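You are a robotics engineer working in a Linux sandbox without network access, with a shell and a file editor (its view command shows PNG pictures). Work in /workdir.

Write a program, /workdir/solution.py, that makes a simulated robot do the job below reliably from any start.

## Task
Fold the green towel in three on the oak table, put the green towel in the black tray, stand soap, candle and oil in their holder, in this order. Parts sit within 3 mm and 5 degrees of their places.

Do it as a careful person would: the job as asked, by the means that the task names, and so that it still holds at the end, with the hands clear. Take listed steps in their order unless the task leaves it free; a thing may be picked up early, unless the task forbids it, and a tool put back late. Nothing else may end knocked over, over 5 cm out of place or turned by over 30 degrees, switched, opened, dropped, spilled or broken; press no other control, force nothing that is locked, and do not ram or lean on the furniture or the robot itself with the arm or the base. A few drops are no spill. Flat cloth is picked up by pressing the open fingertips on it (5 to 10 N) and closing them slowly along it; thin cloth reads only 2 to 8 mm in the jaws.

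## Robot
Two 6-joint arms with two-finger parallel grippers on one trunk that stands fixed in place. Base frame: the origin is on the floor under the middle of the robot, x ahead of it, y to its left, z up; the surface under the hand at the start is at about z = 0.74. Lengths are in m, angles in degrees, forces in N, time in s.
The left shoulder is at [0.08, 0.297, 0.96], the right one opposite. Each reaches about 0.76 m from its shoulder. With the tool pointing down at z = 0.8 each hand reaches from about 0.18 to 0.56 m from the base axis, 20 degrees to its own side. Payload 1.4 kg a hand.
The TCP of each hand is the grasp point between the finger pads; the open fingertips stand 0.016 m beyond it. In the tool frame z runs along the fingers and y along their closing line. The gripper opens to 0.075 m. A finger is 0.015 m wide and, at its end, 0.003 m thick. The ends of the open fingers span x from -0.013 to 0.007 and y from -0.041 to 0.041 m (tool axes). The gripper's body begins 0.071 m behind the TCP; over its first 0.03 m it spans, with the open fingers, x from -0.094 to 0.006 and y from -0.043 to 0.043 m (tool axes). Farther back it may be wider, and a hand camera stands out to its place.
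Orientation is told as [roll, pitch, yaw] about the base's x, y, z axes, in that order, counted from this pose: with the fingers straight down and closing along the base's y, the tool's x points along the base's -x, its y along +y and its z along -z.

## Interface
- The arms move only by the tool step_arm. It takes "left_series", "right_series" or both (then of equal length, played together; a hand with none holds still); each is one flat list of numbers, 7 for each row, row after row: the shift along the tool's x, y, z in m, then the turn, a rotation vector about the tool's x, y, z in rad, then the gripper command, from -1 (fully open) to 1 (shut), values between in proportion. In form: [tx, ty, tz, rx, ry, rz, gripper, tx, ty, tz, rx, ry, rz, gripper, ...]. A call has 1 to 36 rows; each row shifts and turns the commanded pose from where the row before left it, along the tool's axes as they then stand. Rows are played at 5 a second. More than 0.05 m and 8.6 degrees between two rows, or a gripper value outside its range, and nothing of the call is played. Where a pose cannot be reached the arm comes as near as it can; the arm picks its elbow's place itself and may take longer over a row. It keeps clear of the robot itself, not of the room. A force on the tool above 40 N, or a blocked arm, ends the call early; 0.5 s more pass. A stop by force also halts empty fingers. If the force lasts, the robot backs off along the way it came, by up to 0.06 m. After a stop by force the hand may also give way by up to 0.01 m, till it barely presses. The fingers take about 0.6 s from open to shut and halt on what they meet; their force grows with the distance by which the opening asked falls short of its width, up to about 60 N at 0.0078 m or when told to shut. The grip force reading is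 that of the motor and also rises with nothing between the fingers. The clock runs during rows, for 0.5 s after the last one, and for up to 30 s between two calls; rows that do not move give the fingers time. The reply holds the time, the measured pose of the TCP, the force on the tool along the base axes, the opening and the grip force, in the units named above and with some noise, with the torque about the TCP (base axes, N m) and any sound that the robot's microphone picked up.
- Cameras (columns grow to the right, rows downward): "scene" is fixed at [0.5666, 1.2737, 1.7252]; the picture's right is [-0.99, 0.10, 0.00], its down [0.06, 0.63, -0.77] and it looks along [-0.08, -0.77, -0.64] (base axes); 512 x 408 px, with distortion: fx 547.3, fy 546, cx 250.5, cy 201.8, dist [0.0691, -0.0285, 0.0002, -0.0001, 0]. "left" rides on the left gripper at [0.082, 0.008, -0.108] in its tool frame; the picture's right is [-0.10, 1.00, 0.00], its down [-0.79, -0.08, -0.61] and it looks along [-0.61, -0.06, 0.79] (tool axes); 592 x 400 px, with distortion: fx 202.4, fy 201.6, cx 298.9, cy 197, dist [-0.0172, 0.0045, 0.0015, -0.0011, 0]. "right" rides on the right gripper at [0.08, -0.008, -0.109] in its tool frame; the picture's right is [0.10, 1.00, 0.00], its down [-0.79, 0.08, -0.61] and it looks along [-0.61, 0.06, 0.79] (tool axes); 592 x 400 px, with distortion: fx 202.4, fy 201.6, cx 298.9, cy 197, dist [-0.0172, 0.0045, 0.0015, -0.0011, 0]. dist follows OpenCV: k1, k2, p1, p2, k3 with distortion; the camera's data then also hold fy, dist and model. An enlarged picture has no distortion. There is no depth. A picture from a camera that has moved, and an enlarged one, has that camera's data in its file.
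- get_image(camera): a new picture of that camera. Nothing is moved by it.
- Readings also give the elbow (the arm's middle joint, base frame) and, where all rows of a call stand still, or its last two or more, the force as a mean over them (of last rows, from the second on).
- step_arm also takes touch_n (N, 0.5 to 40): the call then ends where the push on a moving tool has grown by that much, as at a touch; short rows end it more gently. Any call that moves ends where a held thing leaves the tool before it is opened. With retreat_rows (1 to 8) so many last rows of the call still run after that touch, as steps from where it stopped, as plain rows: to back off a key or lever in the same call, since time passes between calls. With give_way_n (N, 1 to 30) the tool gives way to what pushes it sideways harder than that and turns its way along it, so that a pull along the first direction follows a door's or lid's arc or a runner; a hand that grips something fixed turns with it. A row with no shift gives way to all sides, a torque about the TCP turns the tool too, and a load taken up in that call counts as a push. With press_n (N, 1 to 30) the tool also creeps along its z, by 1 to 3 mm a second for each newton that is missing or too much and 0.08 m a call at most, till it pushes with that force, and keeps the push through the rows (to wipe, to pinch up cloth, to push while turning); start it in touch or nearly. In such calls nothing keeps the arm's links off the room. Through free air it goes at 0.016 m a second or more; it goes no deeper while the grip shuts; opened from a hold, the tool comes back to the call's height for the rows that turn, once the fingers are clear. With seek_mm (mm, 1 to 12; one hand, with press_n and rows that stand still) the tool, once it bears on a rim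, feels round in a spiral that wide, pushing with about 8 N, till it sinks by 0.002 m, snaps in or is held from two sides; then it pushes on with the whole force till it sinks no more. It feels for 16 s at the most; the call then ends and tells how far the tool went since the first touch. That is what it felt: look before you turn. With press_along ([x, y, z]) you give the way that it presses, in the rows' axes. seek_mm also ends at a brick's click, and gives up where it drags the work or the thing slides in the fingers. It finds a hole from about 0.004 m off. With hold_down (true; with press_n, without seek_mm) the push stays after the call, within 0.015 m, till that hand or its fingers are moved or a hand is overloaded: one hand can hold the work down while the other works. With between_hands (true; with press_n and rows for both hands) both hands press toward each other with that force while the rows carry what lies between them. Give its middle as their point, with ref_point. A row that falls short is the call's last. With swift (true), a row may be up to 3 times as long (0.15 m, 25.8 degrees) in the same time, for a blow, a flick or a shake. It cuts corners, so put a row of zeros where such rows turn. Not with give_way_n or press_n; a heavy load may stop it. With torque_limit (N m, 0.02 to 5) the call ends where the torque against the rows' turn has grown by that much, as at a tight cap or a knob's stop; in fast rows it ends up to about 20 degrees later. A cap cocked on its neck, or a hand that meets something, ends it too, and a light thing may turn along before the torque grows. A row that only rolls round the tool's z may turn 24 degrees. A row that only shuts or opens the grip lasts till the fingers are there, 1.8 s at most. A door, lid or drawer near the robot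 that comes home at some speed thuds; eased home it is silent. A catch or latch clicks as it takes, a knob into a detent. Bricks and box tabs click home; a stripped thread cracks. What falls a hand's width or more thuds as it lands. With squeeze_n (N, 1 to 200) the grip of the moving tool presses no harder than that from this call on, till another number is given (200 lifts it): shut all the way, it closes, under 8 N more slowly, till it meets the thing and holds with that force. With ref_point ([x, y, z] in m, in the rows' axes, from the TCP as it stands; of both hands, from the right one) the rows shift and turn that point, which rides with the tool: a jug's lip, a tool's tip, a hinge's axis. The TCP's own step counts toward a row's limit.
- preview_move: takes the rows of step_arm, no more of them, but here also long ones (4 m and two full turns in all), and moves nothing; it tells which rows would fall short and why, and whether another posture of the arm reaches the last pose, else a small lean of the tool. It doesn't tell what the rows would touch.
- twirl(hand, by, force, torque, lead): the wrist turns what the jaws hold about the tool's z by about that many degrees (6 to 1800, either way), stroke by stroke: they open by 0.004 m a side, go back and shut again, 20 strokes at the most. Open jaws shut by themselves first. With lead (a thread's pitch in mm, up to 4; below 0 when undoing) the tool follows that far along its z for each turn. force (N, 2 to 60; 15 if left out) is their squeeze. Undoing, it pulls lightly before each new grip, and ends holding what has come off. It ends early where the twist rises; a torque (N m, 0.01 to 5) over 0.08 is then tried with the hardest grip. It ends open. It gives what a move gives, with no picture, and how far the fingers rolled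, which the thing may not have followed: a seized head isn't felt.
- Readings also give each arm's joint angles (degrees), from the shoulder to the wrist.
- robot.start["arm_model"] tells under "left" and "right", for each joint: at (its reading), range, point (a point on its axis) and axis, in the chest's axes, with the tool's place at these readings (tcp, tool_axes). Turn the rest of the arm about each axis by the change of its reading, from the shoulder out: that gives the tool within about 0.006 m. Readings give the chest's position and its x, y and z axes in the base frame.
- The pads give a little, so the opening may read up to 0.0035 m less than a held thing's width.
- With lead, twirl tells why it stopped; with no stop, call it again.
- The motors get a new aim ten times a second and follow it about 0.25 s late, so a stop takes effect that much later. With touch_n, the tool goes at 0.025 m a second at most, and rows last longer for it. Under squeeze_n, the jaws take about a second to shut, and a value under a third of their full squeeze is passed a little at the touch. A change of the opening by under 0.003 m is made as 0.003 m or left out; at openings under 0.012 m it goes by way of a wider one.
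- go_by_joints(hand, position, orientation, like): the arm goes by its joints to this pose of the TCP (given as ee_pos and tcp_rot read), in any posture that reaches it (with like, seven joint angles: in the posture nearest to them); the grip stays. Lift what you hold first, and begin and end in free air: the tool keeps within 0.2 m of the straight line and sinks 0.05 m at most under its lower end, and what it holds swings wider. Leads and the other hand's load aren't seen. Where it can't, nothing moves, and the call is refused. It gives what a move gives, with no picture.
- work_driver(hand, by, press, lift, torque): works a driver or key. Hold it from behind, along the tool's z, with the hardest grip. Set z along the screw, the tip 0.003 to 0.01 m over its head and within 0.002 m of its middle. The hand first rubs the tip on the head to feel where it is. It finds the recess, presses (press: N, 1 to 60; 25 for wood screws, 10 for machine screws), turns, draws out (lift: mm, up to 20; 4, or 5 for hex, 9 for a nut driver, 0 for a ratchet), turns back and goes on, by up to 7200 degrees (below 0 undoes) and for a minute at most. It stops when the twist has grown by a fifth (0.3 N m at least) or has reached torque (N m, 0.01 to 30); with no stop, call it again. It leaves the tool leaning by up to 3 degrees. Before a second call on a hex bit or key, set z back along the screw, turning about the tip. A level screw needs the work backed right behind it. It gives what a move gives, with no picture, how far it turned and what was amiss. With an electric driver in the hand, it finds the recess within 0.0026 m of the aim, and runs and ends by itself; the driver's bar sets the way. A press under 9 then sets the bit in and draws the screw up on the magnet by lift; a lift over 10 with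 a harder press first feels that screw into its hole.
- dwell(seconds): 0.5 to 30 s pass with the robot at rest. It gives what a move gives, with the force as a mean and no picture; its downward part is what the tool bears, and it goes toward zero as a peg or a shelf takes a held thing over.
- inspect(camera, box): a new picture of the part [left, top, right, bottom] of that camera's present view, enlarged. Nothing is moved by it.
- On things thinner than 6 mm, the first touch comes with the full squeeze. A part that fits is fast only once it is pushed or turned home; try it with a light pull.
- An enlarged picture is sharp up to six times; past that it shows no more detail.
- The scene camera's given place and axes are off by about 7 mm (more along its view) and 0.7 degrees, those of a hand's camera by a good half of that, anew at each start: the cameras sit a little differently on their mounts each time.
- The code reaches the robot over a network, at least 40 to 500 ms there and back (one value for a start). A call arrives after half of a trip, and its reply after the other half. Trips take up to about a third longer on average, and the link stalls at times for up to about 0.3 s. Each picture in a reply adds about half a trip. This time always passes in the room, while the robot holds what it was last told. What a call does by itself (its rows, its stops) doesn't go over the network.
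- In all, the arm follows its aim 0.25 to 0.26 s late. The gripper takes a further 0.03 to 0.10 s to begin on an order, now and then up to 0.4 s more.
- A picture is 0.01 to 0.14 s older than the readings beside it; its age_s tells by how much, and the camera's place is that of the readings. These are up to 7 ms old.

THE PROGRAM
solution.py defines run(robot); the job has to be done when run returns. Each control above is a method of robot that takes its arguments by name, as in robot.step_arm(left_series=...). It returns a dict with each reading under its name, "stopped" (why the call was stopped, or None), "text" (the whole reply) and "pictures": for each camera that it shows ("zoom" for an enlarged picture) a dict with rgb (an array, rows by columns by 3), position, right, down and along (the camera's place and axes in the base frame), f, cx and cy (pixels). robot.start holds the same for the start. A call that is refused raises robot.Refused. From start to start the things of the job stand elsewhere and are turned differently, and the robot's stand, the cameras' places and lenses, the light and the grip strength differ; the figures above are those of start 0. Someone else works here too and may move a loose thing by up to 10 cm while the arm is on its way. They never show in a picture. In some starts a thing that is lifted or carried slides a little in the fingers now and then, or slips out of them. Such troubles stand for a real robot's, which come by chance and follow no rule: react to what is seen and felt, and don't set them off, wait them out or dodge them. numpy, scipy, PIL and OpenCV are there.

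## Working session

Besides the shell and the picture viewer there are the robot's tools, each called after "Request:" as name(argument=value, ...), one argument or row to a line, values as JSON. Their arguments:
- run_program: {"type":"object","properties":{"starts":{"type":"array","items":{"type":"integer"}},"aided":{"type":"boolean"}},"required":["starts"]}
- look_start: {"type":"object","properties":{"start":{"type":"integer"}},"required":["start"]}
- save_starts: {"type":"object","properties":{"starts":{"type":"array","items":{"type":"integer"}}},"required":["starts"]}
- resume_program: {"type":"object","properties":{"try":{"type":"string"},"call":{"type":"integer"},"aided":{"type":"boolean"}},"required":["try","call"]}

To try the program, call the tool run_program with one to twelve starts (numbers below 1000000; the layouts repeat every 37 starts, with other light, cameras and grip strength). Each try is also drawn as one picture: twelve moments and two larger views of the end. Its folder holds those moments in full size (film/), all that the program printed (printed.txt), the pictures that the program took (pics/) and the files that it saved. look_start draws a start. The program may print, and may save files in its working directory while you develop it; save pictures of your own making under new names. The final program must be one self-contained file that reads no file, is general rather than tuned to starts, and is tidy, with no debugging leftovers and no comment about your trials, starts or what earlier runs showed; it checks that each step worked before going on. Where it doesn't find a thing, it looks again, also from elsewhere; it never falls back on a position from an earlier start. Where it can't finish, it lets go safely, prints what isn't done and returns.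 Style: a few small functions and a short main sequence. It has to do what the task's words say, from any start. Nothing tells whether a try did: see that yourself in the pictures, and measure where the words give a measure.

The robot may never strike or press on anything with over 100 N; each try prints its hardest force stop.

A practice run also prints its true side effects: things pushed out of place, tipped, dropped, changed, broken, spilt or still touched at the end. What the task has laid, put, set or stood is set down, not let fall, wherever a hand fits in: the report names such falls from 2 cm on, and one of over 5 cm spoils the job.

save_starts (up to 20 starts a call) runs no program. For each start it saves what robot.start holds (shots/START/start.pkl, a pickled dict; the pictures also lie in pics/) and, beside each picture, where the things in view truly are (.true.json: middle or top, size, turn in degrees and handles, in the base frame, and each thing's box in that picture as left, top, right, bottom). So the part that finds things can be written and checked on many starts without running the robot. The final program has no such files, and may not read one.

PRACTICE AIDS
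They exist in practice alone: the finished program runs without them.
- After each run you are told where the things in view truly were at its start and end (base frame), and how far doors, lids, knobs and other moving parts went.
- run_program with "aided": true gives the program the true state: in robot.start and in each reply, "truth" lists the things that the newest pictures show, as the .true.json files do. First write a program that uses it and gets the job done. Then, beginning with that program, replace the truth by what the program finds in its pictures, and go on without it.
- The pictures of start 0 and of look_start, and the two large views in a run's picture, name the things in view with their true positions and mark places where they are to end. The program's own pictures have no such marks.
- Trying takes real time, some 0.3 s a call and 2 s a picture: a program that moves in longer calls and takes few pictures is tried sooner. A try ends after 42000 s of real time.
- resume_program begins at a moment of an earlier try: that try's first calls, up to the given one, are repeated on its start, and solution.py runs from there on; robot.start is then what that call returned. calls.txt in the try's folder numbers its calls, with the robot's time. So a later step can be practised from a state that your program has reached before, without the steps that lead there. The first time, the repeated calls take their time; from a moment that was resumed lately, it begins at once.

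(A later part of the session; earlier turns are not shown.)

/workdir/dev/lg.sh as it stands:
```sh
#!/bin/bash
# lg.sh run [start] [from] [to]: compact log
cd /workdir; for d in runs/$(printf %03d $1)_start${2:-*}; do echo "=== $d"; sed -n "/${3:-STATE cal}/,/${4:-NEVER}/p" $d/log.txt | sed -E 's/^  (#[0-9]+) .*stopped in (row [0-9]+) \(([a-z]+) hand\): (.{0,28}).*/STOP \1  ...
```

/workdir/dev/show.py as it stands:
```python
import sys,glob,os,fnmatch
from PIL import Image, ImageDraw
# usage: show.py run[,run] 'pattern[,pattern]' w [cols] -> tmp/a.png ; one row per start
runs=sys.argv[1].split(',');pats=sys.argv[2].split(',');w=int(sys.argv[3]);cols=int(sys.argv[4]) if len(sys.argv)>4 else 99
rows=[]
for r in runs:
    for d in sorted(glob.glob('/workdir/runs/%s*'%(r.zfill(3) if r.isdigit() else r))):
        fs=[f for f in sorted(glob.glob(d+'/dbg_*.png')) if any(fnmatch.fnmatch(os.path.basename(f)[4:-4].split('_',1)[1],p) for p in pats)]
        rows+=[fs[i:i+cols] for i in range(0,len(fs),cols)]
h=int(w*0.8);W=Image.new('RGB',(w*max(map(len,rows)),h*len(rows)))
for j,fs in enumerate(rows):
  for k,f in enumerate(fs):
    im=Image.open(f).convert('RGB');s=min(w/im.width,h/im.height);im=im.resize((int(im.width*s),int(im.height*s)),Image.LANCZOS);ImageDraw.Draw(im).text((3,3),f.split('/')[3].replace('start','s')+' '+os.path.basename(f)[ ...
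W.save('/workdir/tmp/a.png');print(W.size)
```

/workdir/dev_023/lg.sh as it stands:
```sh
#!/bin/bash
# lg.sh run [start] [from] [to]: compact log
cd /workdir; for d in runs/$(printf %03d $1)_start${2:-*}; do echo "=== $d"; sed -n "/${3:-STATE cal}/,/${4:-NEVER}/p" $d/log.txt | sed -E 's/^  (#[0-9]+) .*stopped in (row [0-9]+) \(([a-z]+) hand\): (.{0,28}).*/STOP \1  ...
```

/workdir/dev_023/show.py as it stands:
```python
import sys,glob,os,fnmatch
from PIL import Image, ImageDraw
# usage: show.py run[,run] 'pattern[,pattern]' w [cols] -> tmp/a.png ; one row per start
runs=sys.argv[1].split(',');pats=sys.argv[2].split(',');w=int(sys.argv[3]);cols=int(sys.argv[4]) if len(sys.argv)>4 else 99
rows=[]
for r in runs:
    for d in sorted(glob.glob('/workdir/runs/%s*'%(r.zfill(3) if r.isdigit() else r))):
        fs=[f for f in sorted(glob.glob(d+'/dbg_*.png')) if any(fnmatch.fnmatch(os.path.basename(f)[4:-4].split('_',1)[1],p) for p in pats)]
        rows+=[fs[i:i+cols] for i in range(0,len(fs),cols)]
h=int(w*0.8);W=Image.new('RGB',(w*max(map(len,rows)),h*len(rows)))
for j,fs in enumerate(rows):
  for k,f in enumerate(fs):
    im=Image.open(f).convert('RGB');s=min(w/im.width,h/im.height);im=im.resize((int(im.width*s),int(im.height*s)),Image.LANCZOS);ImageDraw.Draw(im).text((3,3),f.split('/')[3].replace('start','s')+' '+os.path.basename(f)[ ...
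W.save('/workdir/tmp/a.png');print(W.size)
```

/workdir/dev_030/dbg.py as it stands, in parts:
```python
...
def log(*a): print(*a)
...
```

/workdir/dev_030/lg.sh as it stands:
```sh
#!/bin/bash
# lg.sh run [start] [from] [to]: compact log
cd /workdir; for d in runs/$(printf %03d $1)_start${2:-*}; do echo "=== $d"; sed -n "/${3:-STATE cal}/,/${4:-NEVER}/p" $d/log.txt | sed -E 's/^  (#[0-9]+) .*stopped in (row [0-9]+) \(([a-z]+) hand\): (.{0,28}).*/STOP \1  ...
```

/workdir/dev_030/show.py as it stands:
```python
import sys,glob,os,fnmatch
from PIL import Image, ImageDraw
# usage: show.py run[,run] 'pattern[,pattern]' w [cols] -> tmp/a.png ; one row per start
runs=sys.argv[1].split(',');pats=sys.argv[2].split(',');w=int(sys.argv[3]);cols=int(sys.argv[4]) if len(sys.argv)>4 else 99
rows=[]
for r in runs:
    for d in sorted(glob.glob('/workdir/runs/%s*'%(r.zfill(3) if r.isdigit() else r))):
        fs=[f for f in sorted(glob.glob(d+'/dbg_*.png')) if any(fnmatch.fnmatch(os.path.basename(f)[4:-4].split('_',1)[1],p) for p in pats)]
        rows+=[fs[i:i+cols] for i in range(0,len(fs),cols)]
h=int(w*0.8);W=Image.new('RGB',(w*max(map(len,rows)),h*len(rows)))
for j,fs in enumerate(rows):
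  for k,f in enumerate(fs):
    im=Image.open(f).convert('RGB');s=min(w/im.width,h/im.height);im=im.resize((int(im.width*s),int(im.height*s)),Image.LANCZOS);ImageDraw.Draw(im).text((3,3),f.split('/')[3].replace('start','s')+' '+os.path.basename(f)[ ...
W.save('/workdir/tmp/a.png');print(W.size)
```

Request:
run_program(
  starts=[3,10,12,15,16,19,24,26,28,29,30,36],
  aided=true,
)

```text
start 3: the program ran to its end; ended at 108 s after 65 calls; force stops 0; side effects: none; picture: runs/031_start3/film.png
truly, at the start (base frame, m): green towel middle [0.495, 0.007, 0.765], its own corners [[0.396, 0.096, 0.749], [0.494, 0.068, 0.743], [0.59, -0.105, 0.757], [0.513, 0.061, 0.745]], 22% lying open; oak table top [0.585, -0.03, 0.74], turned 90.0 degrees; guest tray top [0.56, -0.461, 0.745], turned -98.0 degrees; stone holder middle [0.607, 0.215, 0.755], turned 162.0 degrees; guest soap middle [0.36, 0.471, 0.77], turned -100.0 degrees; votive candle middle [0.47, 0.422, 0.767], turned 140.0 degrees; bath oil middle [0.326, 0.18, 0.782], turned 167.0 degrees
truly, at the end (base frame, m): green towel middle [0.613, -0.185, 0.755], its own corners [[0.491, 0.045, 0.769], [0.476, -0.07, 0.743], [0.719, -0.445, 0.748], [0.549, -0.347, 0.771]], 39% lying open; oak table top [0.585, -0.03, 0.74], turned 90.0 degrees; stone holder middle [0.607, 0.215, 0.755], turned 162.0 degrees; guest soap middle [0.36, 0.471, 0.77], turned -100.0 degrees; votive candle middle [0.47, 0.422, 0.767], turned 140.0 degrees; bath oil middle [0.326, 0.18, 0.782], turned 167.0 degrees; black tray middle [0.56, -0.461, 0.751], turned -98.0 degrees

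start 10: the program ran to its end; ended at 106 s after 64 calls; force stops 0; side effects: none; picture: runs/031_start10/film.png
truly, at the start (base frame, m): green towel middle [0.401, -0.114, 0.768], its own corners [[0.36, 0.003, 0.743], [0.426, -0.079, 0.743], [0.443, -0.258, 0.744], [0.422, -0.063, 0.743]], 20% lying open; oak table top [0.535, -0.08, 0.74], turned 90.0 degrees; guest tray top [0.49, -0.521, 0.745], turned -82.0 degrees; stone holder middle [0.521, 0.131, 0.755], turned 88.0 degrees; guest soap middle [0.563, 0.296, 0.77], turned -6.0 degrees; votive candle middle [0.375, 0.419, 0.767], turned -61.0 degrees; bath oil middle [0.279, 0.32, 0.782], turned -113.0 degrees
truly, at the end (base frame, m): green towel middle [0.602, -0.252, 0.751], its own corners [[0.546, 0.029, 0.749], [0.4, -0.168, 0.754], [0.71, -0.522, 0.743], [0.564, -0.396, 0.768]], 50% lying open; oak table top [0.535, -0.08, 0.74], turned 90.0 degrees; guest tray top [0.49, -0.521, 0.745], turned -82.0 degrees; stone holder middle [0.521, 0.131, 0.755], turned 88.0 degrees; guest soap middle [0.563, 0.296, 0.77], turned -6.0 degrees; votive candle middle [0.375, 0.419, 0.767], turned -61.0 degrees; bath oil middle [0.279, 0.32, 0.782], turned -113.0 degrees; black tray middle [0.49, -0.521, 0.751], turned -82.0 degrees

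start 12: the program ran to its end; ended at 110 s after 65 calls; force stops 0; side effects: none; picture: runs/031_start12/film.png
truly, at the start (base frame, m): green towel middle [0.524, -0.047, 0.769], its own corners [[0.459, 0.063, 0.743], [0.543, -0.007, 0.743], [0.587, -0.179, 0.743], [0.603, -0.001, 0.744]], 19% lying open; oak table top [0.535, -0.08, 0.74], turned 90.0 degrees; guest tray top [0.466, -0.406, 0.745], turned -83.0 degrees; stone holder middle [0.476, 0.332, 0.755], turned -138.0 degrees; guest soap middle [0.291, 0.345, 0.77], turned 80.0 degrees; votive candle middle [0.333, 0.243, 0.767], turned -171.0 degrees; bath oil middle [0.349, 0.348, 0.782], turned 150.0 degrees
truly, at the end (base frame, m): green towel middle [0.614, -0.171, 0.749], its own corners [[0.602, 0.112, 0.743], [0.397, -0.089, 0.747], [0.724, -0.435, 0.743], [0.581, -0.353, 0.751]], 61% lying open; oak table top [0.535, -0.08, 0.74], turned 90.0 degrees; guest tray top [0.466, -0.406, 0.745], turned -83.0 degrees; stone holder middle [0.476, 0.332, 0.755], turned -138.0 degrees; guest soap middle [0.291, 0.345, 0.77], turned 80.0 degrees; votive candle middle [0.333, 0.243, 0.767], turned -171.0 degrees; black tray middle [0.466, -0.406, 0.751], turned -83.0 degrees

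start 15: the program ran to its end; ended at 106 s after 66 calls; force stops 0; side effects: none; picture: runs/031_start15/film.png
truly, at the start (base frame, m): green towel middle [0.486, 0.015, 0.765], its own corners [[0.394, 0.092, 0.747], [0.473, 0.072, 0.743], [0.604, -0.083, 0.746], [0.472, 0.066, 0.748]], 20% lying open; oak table top [0.585, -0.03, 0.74], turned 90.0 degrees; guest tray top [0.518, -0.371, 0.745], turned -89.0 degrees; stone holder middle [0.476, 0.241, 0.755], turned -175.0 degrees; guest soap middle [0.312, 0.435, 0.77], turned 80.0 degrees; votive candle middle [0.431, 0.357, 0.767], turned 164.0 degrees; bath oil middle [0.523, 0.363, 0.782], turned -167.0 degrees
truly, at the end (base frame, m): green towel middle [0.645, -0.132, 0.754], its own corners [[0.576, 0.116, 0.745], [0.492, -0.003, 0.743], [0.743, -0.402, 0.743], [0.594, -0.264, 0.767]], 38% lying open; oak table top [0.585, -0.03, 0.74], turned 90.0 degrees; guest tray top [0.518, -0.371, 0.745], turned -89.0 degrees; stone holder middle [0.476, 0.241, 0.755], turned -175.0 degrees; guest soap middle [0.312, 0.435, 0.77], turned 80.0 degrees; votive candle middle [0.431, 0.357, 0.767], turned 164.0 degrees; bath oil middle [0.523, 0.363, 0.782], turned -167.0 degrees; black tray middle [0.518, -0.371, 0.751], turned -89.0 degrees

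start 16: the program ran to its end; ended at 129 s after 65 calls; force stops 0; side effects: none; picture: runs/031_start16/film.png
truly, at the start (base frame, m): green towel middle [0.402, -0.013, 0.768], its own corners [[0.291, 0.049, 0.747], [0.392, 0.048, 0.742], [0.529, -0.086, 0.743], [0.395, 0.051, 0.764]], 18% lying open; guest tray top [0.415, -0.427, 0.745], turned -93.0 degrees; stone holder middle [0.621, 0.27, 0.755], turned 11.0 degrees; guest soap middle [0.254, 0.446, 0.77], turned -29.0 degrees; votive candle middle [0.433, 0.455, 0.767], turned -173.0 degrees; bath oil middle [0.279, 0.336, 0.782], turned -2.0 degrees
truly, at the end (base frame, m): green towel middle [0.593, -0.189, 0.749], its own corners [[0.532, 0.086, 0.778], [0.381, -0.114, 0.743], [0.722, -0.459, 0.753], [0.726, -0.216, 0.756]], 52% lying open; oak table top [0.485, -0.03, 0.74], turned 90.0 degrees; guest tray top [0.415, -0.427, 0.745], turned -93.0 degrees; stone holder middle [0.621, 0.27, 0.755], turned 11.0 degrees; guest soap middle [0.254, 0.446, 0.77], turned -29.0 degrees; votive candle middle [0.433, 0.455, 0.767], turned -173.0 degrees; bath oil middle [0.279, 0.336, 0.782], turned -2.0 degrees; black tray middle [0.415, -0.427, 0.751], turned -93.0 degrees

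start 19: the program ran to its end; ended at 25 s after 12 calls; force stops 0; side effects: guest towel is still touched; picture: runs/031_start19/film.png
truly, at the start (base frame, m): green towel middle [0.542, 0.024, 0.771], its own corners [[0.433, 0.098, 0.744], [0.535, 0.091, 0.743], [0.67, -0.049, 0.743], [0.543, 0.086, 0.761]], 18% lying open; oak table top [0.535, 0.02, 0.74], turned 90.0 degrees; guest tray top [0.411, -0.373, 0.745], turned -69.0 degrees; stone holder middle [0.498, 0.36, 0.755], turned 26.0 degrees; guest soap middle [0.306, 0.487, 0.77], turned 32.0 degrees; votive candle middle [0.403, 0.526, 0.767], turned 161.0 degrees; bath oil middle [0.297, 0.278, 0.782], turned 68.0 degrees
truly, at the end (base frame, m): green towel middle [0.543, 0.026, 0.771], its own corners [[0.459, 0.098, 0.749], [0.535, 0.091, 0.743], [0.67, -0.049, 0.743], [0.543, 0.086, 0.761]], 18% lying open; oak table top [0.535, 0.02, 0.74], turned 90.0 degrees; guest tray top [0.411, -0.373, 0.745], turned -69.0 degrees; stone holder middle [0.498, 0.36, 0.755], turned 26.0 degrees; guest soap middle [0.306, 0.487, 0.77], turned 32.0 degrees; votive candle middle [0.403, 0.526, 0.767], turned 161.0 degrees; bath oil middle [0.297, 0.278, 0.782], turned 68.0 degrees

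start 24: the program ran to its end; ended at 95 s after 63 calls; force stops 0; side effects: none; picture: runs/031_start24/film.png
truly, at the start (base frame, m): green towel middle [0.46, 0.047, 0.766], its own corners [[0.345, 0.109, 0.748], [0.44, 0.112, 0.743], [0.586, -0.03, 0.743], [0.456, 0.113, 0.747]], 20% lying open; oak table top [0.485, 0.07, 0.74], turned 90.0 degrees; guest tray top [0.352, -0.344, 0.745], turned -95.0 degrees; stone holder middle [0.45, 0.545, 0.755], turned 66.0 degrees; guest soap middle [0.367, 0.377, 0.77], turned -162.0 degrees; votive candle middle [0.289, 0.521, 0.767], turned 123.0 degrees; bath oil middle [0.2, 0.476, 0.782], turned 176.0 degrees; black tray middle [0.352, -0.344, 0.751], turned -95.0 degrees
truly, at the end (base frame, m): green towel middle [0.597, -0.162, 0.747], its own corners [[0.55, 0.13, 0.77], [0.407, -0.084, 0.743], [0.769, -0.407, 0.75], [0.524, -0.355, 0.782]], 60% lying open; oak table top [0.485, 0.07, 0.74], turned 90.0 degrees; stone holder middle [0.45, 0.545, 0.755], turned 66.0 degrees; guest soap middle [0.367, 0.377, 0.77], turned -162.0 degrees; votive candle middle [0.289, 0.521, 0.767], turned 123.0 degrees; bath oil middle [0.2, 0.476, 0.782], turned 176.0 degrees; black tray middle [0.352, -0.344, 0.751], turned -95.0 degrees

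start 26: the program ran to its end; ended at 95 s after 66 calls; force stops 0; side effects: none; picture: runs/031_start26/film.png
truly, at the start (base frame, m): green towel middle [0.476, -0.023, 0.763], its own corners [[0.377, 0.067, 0.749], [0.475, 0.031, 0.744], [0.567, -0.144, 0.743], [0.505, 0.032, 0.743]], 25% lying open; oak table top [0.485, -0.03, 0.74], turned 90.0 degrees; guest tray top [0.454, -0.39, 0.745], turned -109.0 degrees; stone holder middle [0.53, 0.456, 0.755], turned 40.0 degrees; guest soap middle [0.304, 0.257, 0.77], turned 95.0 degrees; votive candle middle [0.456, 0.267, 0.767], turned 12.0 degrees; bath oil middle [0.391, 0.318, 0.782], turned 170.0 degrees; black pebble middle [0.309, 0.831, 0.748], turned -93.0 degrees
truly, at the end (base frame, m): green towel middle [0.61, -0.122, 0.75], its own corners [[0.586, 0.172, 0.743], [0.443, -0.058, 0.745], [0.709, -0.387, 0.746], [0.52, -0.305, 0.77]], 52% lying open; oak table top [0.485, -0.03, 0.74], turned 90.0 degrees; stone holder middle [0.53, 0.456, 0.755], turned 40.0 degrees; guest soap middle [0.304, 0.257, 0.77], turned 95.0 degrees; votive candle middle [0.456, 0.267, 0.767], turned 12.0 degrees; bath oil middle [0.391, 0.318, 0.782], turned 170.0 degrees; black tray middle [0.454, -0.39, 0.751], turned -109.0 degrees

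start 28: the program ran to its end; ended at 102 s after 65 calls; force stops 0; side effects: none; picture: runs/031_start28/film.png
truly, at the start (base frame, m): green towel middle [0.514, -0.077, 0.768], its own corners [[0.439, 0.024, 0.748], [0.53, -0.015, 0.743], [0.614, -0.188, 0.743], [0.525, -0.015, 0.761]], 18% lying open; guest tray top [0.5, -0.436, 0.745], turned -100.0 degrees; stone holder middle [0.47, 0.228, 0.755], turned 43.0 degrees; guest soap middle [0.278, 0.403, 0.77], turned -136.0 degrees; votive candle middle [0.387, 0.372, 0.767], turned -126.0 degrees; bath oil middle [0.314, 0.278, 0.782], turned 146.0 degrees; black tray middle [0.5, -0.436, 0.751], turned -100.0 degrees
truly, at the end (base frame, m): green towel middle [0.62, -0.174, 0.753], its own corners [[0.535, 0.101, 0.75], [0.415, -0.113, 0.743], [0.726, -0.434, 0.743], [0.69, -0.236, 0.743]], 48% lying open; oak table top [0.535, -0.08, 0.74], turned 90.0 degrees; guest tray top [0.5, -0.436, 0.745], turned -100.0 degrees; stone holder middle [0.47, 0.228, 0.755], turned 43.0 degrees; guest soap middle [0.278, 0.403, 0.77], turned -136.0 degrees; votive candle middle [0.387, 0.372, 0.767], turned -126.0 degrees; bath oil middle [0.314, 0.278, 0.782], turned 146.0 degrees; black tray middle [0.5, -0.436, 0.751], turned -100.0 degrees

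start 29: the program ran to its end; ended at 55 s after 27 calls; force stops 1, the hardest at 40 N; side effects: guest towel is still touched; picture: runs/031_start29/film.png
truly, at the start (base frame, m): green towel middle [0.433, 0.174, 0.769], its own corners [[0.34, 0.258, 0.748], [0.43, 0.236, 0.743], [0.551, 0.085, 0.743], [0.46, 0.244, 0.743]], 18% lying open; oak table top [0.485, 0.17, 0.74], turned 90.0 degrees; guest tray top [0.375, -0.187, 0.745], turned -68.0 degrees; stone holder middle [0.33, 0.415, 0.755], turned -9.0 degrees; guest soap middle [0.407, 0.639, 0.77], turned -24.0 degrees; votive candle middle [0.483, 0.529, 0.767], turned 58.0 degrees; bath oil middle [0.52, 0.645, 0.782], turned 152.0 degrees; black tray middle [0.375, -0.187, 0.751], turned -68.0 degrees
truly, at the end (base frame, m): green towel middle [0.359, 0.037, 0.968], its own corners [[0.329, 0.288, 1.079], [0.355, 0.197, 0.821], [0.375, -0.213, 1.067], [0.431, -0.024, 0.948]], 27% lying open; oak table top [0.485, 0.17, 0.74], turned 90.0 degrees; guest tray top [0.375, -0.187, 0.745], turned -68.0 degrees; stone holder middle [0.33, 0.415, 0.755], turned -9.0 degrees; guest soap middle [0.407, 0.639, 0.77], turned -24.0 degrees; votive candle middle [0.483, 0.529, 0.767], turned 58.0 degrees; bath oil middle [0.52, 0.645, 0.782], turned 152.0 degrees; black tray middle [0.375, -0.187, 0.751], turned -68.0 degrees

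start 30: the program ran to its end; ended at 94 s after 63 calls; force stops 0; side effects: none; picture: runs/031_start30/film.png
truly, at the start (base frame, m): green towel middle [0.492, -0.033, 0.766], its own corners [[0.388, 0.033, 0.751], [0.486, 0.029, 0.743], [0.62, -0.109, 0.743], [0.486, 0.037, 0.743]], 18% lying open; oak table top [0.535, -0.08, 0.74], turned 90.0 degrees; guest tray top [0.413, -0.448, 0.745], turned -85.0 degrees; stone holder middle [0.613, 0.168, 0.755], turned -73.0 degrees; guest soap middle [0.315, 0.2, 0.77], turned -63.0 degrees; votive candle middle [0.312, 0.361, 0.767], turned 130.0 degrees; bath oil middle [0.517, 0.342, 0.782], turned -99.0 degrees; black pebble middle [0.359, 0.781, 0.748], turned -93.0 degrees; red pebble middle [0.445, 0.789, 0.749], turned -95.0 degrees
truly, at the end (base frame, m): green towel middle [0.571, -0.235, 0.75], its own corners [[0.536, 0.049, 0.772], [0.362, -0.143, 0.745], [0.695, -0.463, 0.743], [0.63, -0.33, 0.743]], 53% lying open; oak table top [0.535, -0.08, 0.74], turned 90.0 degrees; stone holder middle [0.613, 0.168, 0.755], turned -73.0 degrees; guest soap middle [0.315, 0.2, 0.77], turned -63.0 degrees; votive candle middle [0.312, 0.361, 0.767], turned 130.0 degrees; bath oil middle [0.517, 0.342, 0.782], turned -99.0 degrees; black tray middle [0.413, -0.448, 0.751], turned -85.0 degrees

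start 36: the program ran to its end; ended at 107 s after 67 calls; force stops 0; side effects: none; picture: runs/031_start36/film.png
truly, at the start (base frame, m): green towel middle [0.54, 0.005, 0.768], its own corners [[0.471, 0.111, 0.746], [0.547, 0.068, 0.743], [0.608, -0.124, 0.744], [0.574, 0.048, 0.743]], 19% lying open; oak table top [0.535, 0.02, 0.74], turned 90.0 degrees; guest tray top [0.506, -0.349, 0.745], turned -85.0 degrees; stone holder middle [0.546, 0.203, 0.755], turned 82.0 degrees; guest soap middle [0.393, 0.326, 0.77], turned 94.0 degrees; votive candle middle [0.452, 0.396, 0.767], turned 136.0 degrees; bath oil middle [0.634, 0.384, 0.782], turned -65.0 degrees; black pebble middle [0.359, 0.881, 0.748], turned -93.0 degrees; red pebble middle [0.445, 0.889, 0.749], turned -95.0 degrees; black tray middle [0.506, -0.349, 0.751], turned -85.0 degrees
truly, at the end (base frame, m): green towel middle [0.628, -0.162, 0.757], its own corners [[0.537, 0.108, 0.743], [0.486, -0.073, 0.743], [0.739, -0.425, 0.743], [0.59, -0.337, 0.748]], 41% lying open; oak table top [0.535, 0.02, 0.74], turned 90.0 degrees; guest tray top [0.506, -0.349, 0.745], turned -85.0 degrees; stone holder middle [0.546, 0.203, 0.755], turned 82.0 degrees; guest soap middle [0.393, 0.326, 0.77], turned 94.0 degrees; votive candle middle [0.452, 0.396, 0.767], turned 136.0 degrees; bath oil middle [0.634, 0.384, 0.782], turned -65.0 degrees; black tray middle [0.506, -0.349, 0.751], turned -85.0 degrees
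```

```bash
cd /workdir; X='^V|FLAPS' bash dev/lg.sh 31 | cut -c1-400; python - <<'E'
import glob,re,ast,numpy as np
for d in sorted(glob.glob('runs/031_*')):
    out=[]
    for l in open(d+'/log.txt'):
        m=re.match(r'(V\d) (hang|laid) (\[\[.*\]\])',l)
        if m and (m[2]=='laid' or m[1]=='V1'):
            k=np.array(ast.literal_eval(m[3])); out.append('%s%s c1%s c3x%d'%(m[1],m[2][0],k[1][:3 if m[2]=='hang' else 2].tolist(),k[3][0]))
    print(d[-2:],' '.join(out))
E
python dev/show.py 31 'drawn,trail,diag,flaps' 250; python - <<'E'
from PIL import Image
im=Image.open('/workdir/tmp/a.png'); w,h=im.size; n=h//200; k=(n+1)//2
W=Image.new('RGB',(2*w,k*200)); W.paste(im.crop((0,0,w,k*200)),(0,0)); W.paste(im.crop((0,k*200,w,h)),(w,0)); W.save('/workdir/tmp/a.png')
E
```

```text
=== runs/031_start10
STOP #10 row 11 right the held thing left the tool;PINCH r 0 3.8 tilt 0 twist 0 r:c2@29;END .31 [-7 -8 -17];PINCH l 0 4.6 tilt 0 twist 0 l:c0@32 r:c2@32;STRETCH [413 435 454 475 494 513 530] 528 l:c0@27 r:c2@31;
=== runs/031_start12
PINCH r 0 3.6 tilt 28 twist 45 r:c2@32;END .3 [-42 -31 -10];PINCH l 0 4.5 tilt 16 twist 0 l:c0@24 r:c2@47;STRETCH [400 421 440 460 479 496 511 531] 522 l:c0@23 r:c2@46;
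=== runs/031_start15
PINCH r 0 3.0 tilt 32 twist -60 r:c2@20;END .39 [1 -9 -21];PINCH l 0 4.4 tilt 0 twist 0 l:c0@34 r:c2@20;STRETCH [397 418 438 456 476 493 510 523 535] 525 l:c0@32 r:c2@19;
=== runs/031_start16
PINCH r 0 3.9 tilt 0 twist -15 r:c2@22;END .28 [2 -1 1];PINCH l 0 5.5 tilt 0 twist 0 l:c0@30 r:c2@19;STRETCH [408 429 449 468 488 507 527 545] 544 l:c0@29 r:c2@21;
=== runs/031_start19
STOP #10 row 13 right the held thing left the tool;PINCH r 0 2.8 tilt 24 twist -60 r:c0@22;FAILED opening the right hand cannot reach along its way ['opening' 'carry' 'stations_along'];
=== runs/031_start24
PINCH r 0 4.5 tilt 32 twist -60 r:c2@16;END .28 [1 0 1];PINCH l 0 4.8 tilt 0 twist 0 l:c0@27 r:c2@15;STRETCH [436 458 476 494 514 533] 532 l:c0@28 r:c2@14;
=== runs/031_start26
PINCH r 0 4.6 tilt 0 twist -30 r:c2@34;END .28 [-66 -24 -21];PINCH l 0 2.8 tilt 12 twist 0 l:c0@38 r:c2@32;STRETCH [397 418 439 458 477 495 512 527 540] 527 l:c0@44 r:c2@32;
=== runs/031_start28
PINCH r 0 4.4 tilt 28 twist 0 r:c2@35;END .3 [3 -2 1];PINCH l 0 4.7 tilt 12 twist 0 l:c0@39 r:c2@36;STRETCH [416 436 456 475 494 510 524 536] 522 l:c0@36 r:c2@38;
=== runs/031_start29
PINCH r 0 4.2 tilt 40 twist -45 r:c2@30;END .29 [0 -1 1];PINCH l 0 3.2 tilt 0 twist 0 l:c0@33 r:c2@42;STOP #27 row 2 left the force on the tool passed;FAILED opening a move was stopped: stopped in row 2 (left hand): the force on the tool passed its limit at 40 N (the readings are from after the stop); the commanded pose;
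=== runs/031_start3
PINCH r 0 2.8 tilt 36 twist -30 r:c2@40;END .32 [-2 -12 -15];PINCH l 0 7.6 tilt 0 twist -15 l:c0@43 r:c2@38;STRETCH [397 416 436 454 471 486 497 506] 491 l:c0@39 r:c2@36;
=== runs/031_start30
PINCH r 0 1.9 tilt 32 twist -60 r:c2@30;END .28 [0 -4 1];PINCH l 0 5.0 tilt 0 twist 0 l:c0@31 r:c2@44;STRETCH [435 456 477 497 517 535] 535 l:c0@29 r:c2@33;
=== runs/031_start36
PINCH r 0 4.5 tilt 32 twist -15 r:c2@35;END .29 [0 -8 -15];PINCH l 0 6.2 tilt 28 twist 15 l:c0@46 r:c2@34;STRETCH [394 413 434 453 473 491 505 517 529 540] 523 l:c0@41 r:c2@35;
10 V1h c1[19, -92, -216] c3x51 V1l c1[-186, -137] c3x-65 V2l c1[205, -72] c3x119 V4l c1[-127, -181] c3x14 V3l c1[-133, -163] c3x27
12 V1h c1[9, -91, -228] c3x63 V1l c1[-196, -141] c3x-40 V2l c1[207, -65] c3x211 V4l c1[-169, -168] c3x9 V3l c1[-152, -171] c3x30
15 V1h c1[14, -79, -140] c3x56 V1l c1[-90, -99] c3x-50 V2l c1[127, -68] c3x142 V4l c1[-44, -123] c3x41 V3l c1[-72, -105] c3x31
16 V1h c1[21, -121, -235] c3x103 V1l c1[-186, -163] c3x69 V2l c1[241, -95] c3x108 V4l c1[-139, -205] c3x89 V3l c1[-147, -187] c3x159
19 
24 V1h c1[14, -114, -237] c3x47 V1l c1[-185, -158] c3x-117 V2l c1[242, -94] c3x234 V4l c1[-122, -209] c3x-37 V3l c1[-143, -185] c3x-24
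26 V1h c1[13, -117, -202] c3x54 V1l c1[-156, -158] c3x-132 V2l c1[188, -85] c3x255 V4l c1[-102, -190] c3x-37 V3l c1[-104, -163] c3x-38
28 V1h c1[23, -124, -231] c3x65 V1l c1[-180, -167] c3x45 V2l c1[239, -92] c3x95 V4l c1[-141, -202] c3x69 V3l c1[-135, -190] c3x133
29 
t3 V1h c1[22, -49, -91] c3x57 V1l c1[-90, -107] c3x-81 V2l c1[143, -54] c3x155 V4l c1[-72, -115] c3x21 V3l c1[-67, -102] c3x9
30 V1h c1[-16, -94, -240] c3x75 V1l c1[-212, -128] c3x-16 V2l c1[243, -77] c3x142 V4l c1[-175, -178] c3x57 V3l c1[-169, -165] c3x98
36 V1h c1[5, -93, -139] c3x74 V1l c1[-87, -125] c3x-47 V2l c1[106, -70] c3x211 V4l c1[-45, -130] c3x98 V3l c1[-58, -125] c3x40
(1000, 2200)
```

View /workdir/tmp/a.png

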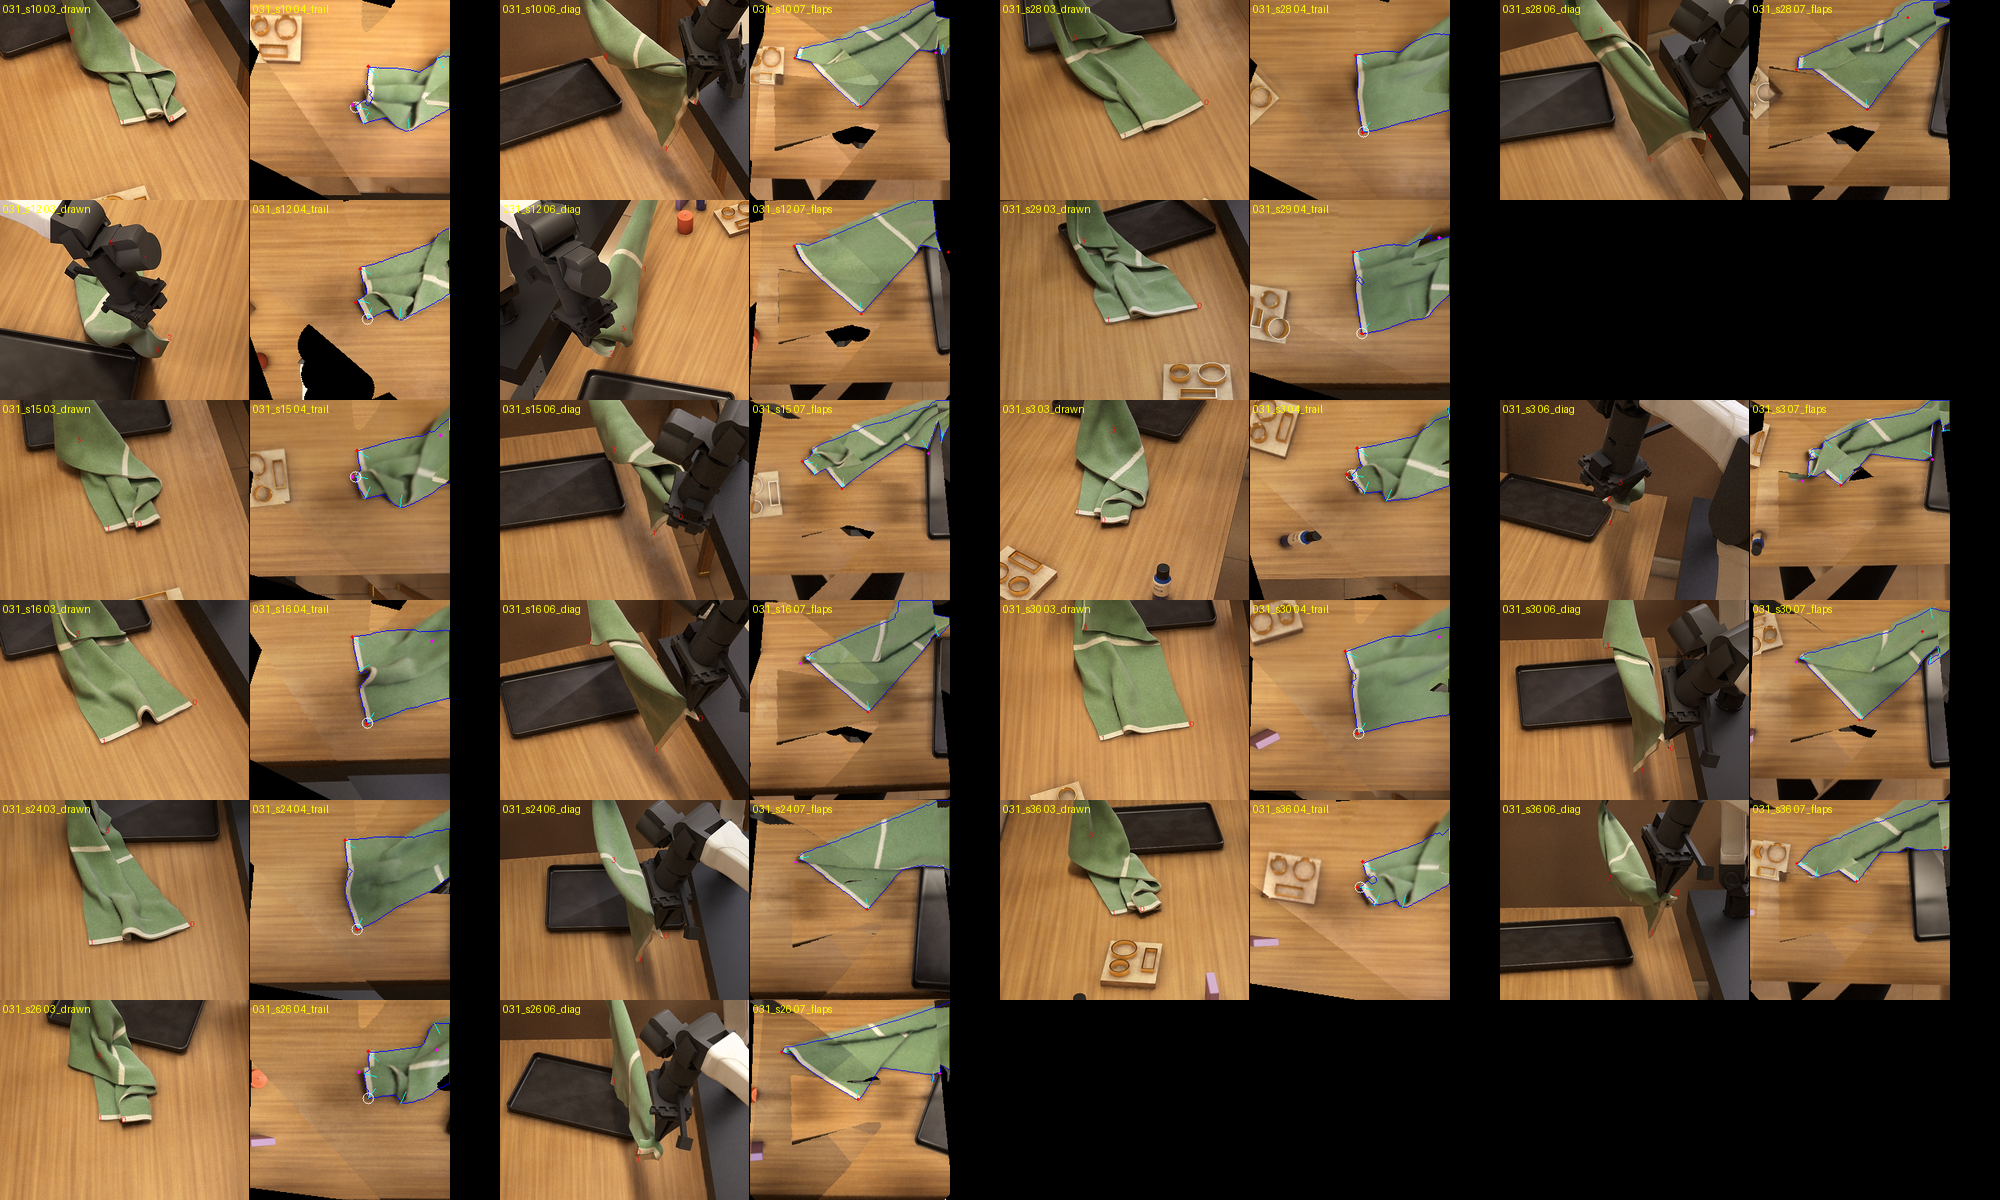

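```bash
cd /workdir; tail -8 runs/031_start29/log.txt | cut -c1-330; python - <<'E'
from PIL import Image
import glob
fs=sorted(glob.glob('runs/031_*/dbg_04_trail.png'))
W=Image.new('RGB',(4*450,3*450))
for i,f in enumerate(fs):
    im=Image.open(f); W.paste(im.crop((90,35,240,185)).resize((450,450),Image.LANCZOS),(450*(i%4),450*(i//4)))
im=Image.open('runs/031_start29/film.png'); W.paste(im.crop((120,600,570,1000)),(1350,900))
W.save('tmp/a.png')
E
```

```text
  #20 t=36/117 L6 [0.306 0.157 0.817] w46.0 F[-2  0  0]   
  #22 t=38/125 L5 [0.304 0.152 0.771] w46.0 F[0 0 2]   
  #23 t=48/185 L16 [0.302 0.153 0.758] w3.2 F[ 0  1 13] {'press_n': 7, 'press_along': [-0.0005078751998620279, -0.0024332422742241793, 0.9999969106926363]}  
  #24 t=50/200 L5 [0.303 0.152 0.774] w3.2 F[ 0  0 -1]   
PINCH l 0 3.2 tilt 0 twist 0 l:c0@33 r:c2@42
  #26 t=54/231 L14 [0.331 0.26  1.083] w3.0 F[ 2 -1  1] R14 [ 0.371 -0.166  1.081] w4.0 F[1 1 0]   
  #27 t=54/238 L2 [0.333 0.261 1.083] w3.2 F[-1  1 -3] R2 [ 0.371 -0.168  1.081] w4.0 F[-2 -1 -2]  stopped in row 2 (left hand): the force on the tool passed its limit at 40 N (the readings are from after the  ['stops so far: 1, the hardest at 40 N']
FAILED opening a move was stopped: stopped in row 2 (left hand): the force on the tool passed its limit at 40 N (the readings are from after the stop); the commanded pose is now the measured one ['opening', 'stretch', 'part', 'move']
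```

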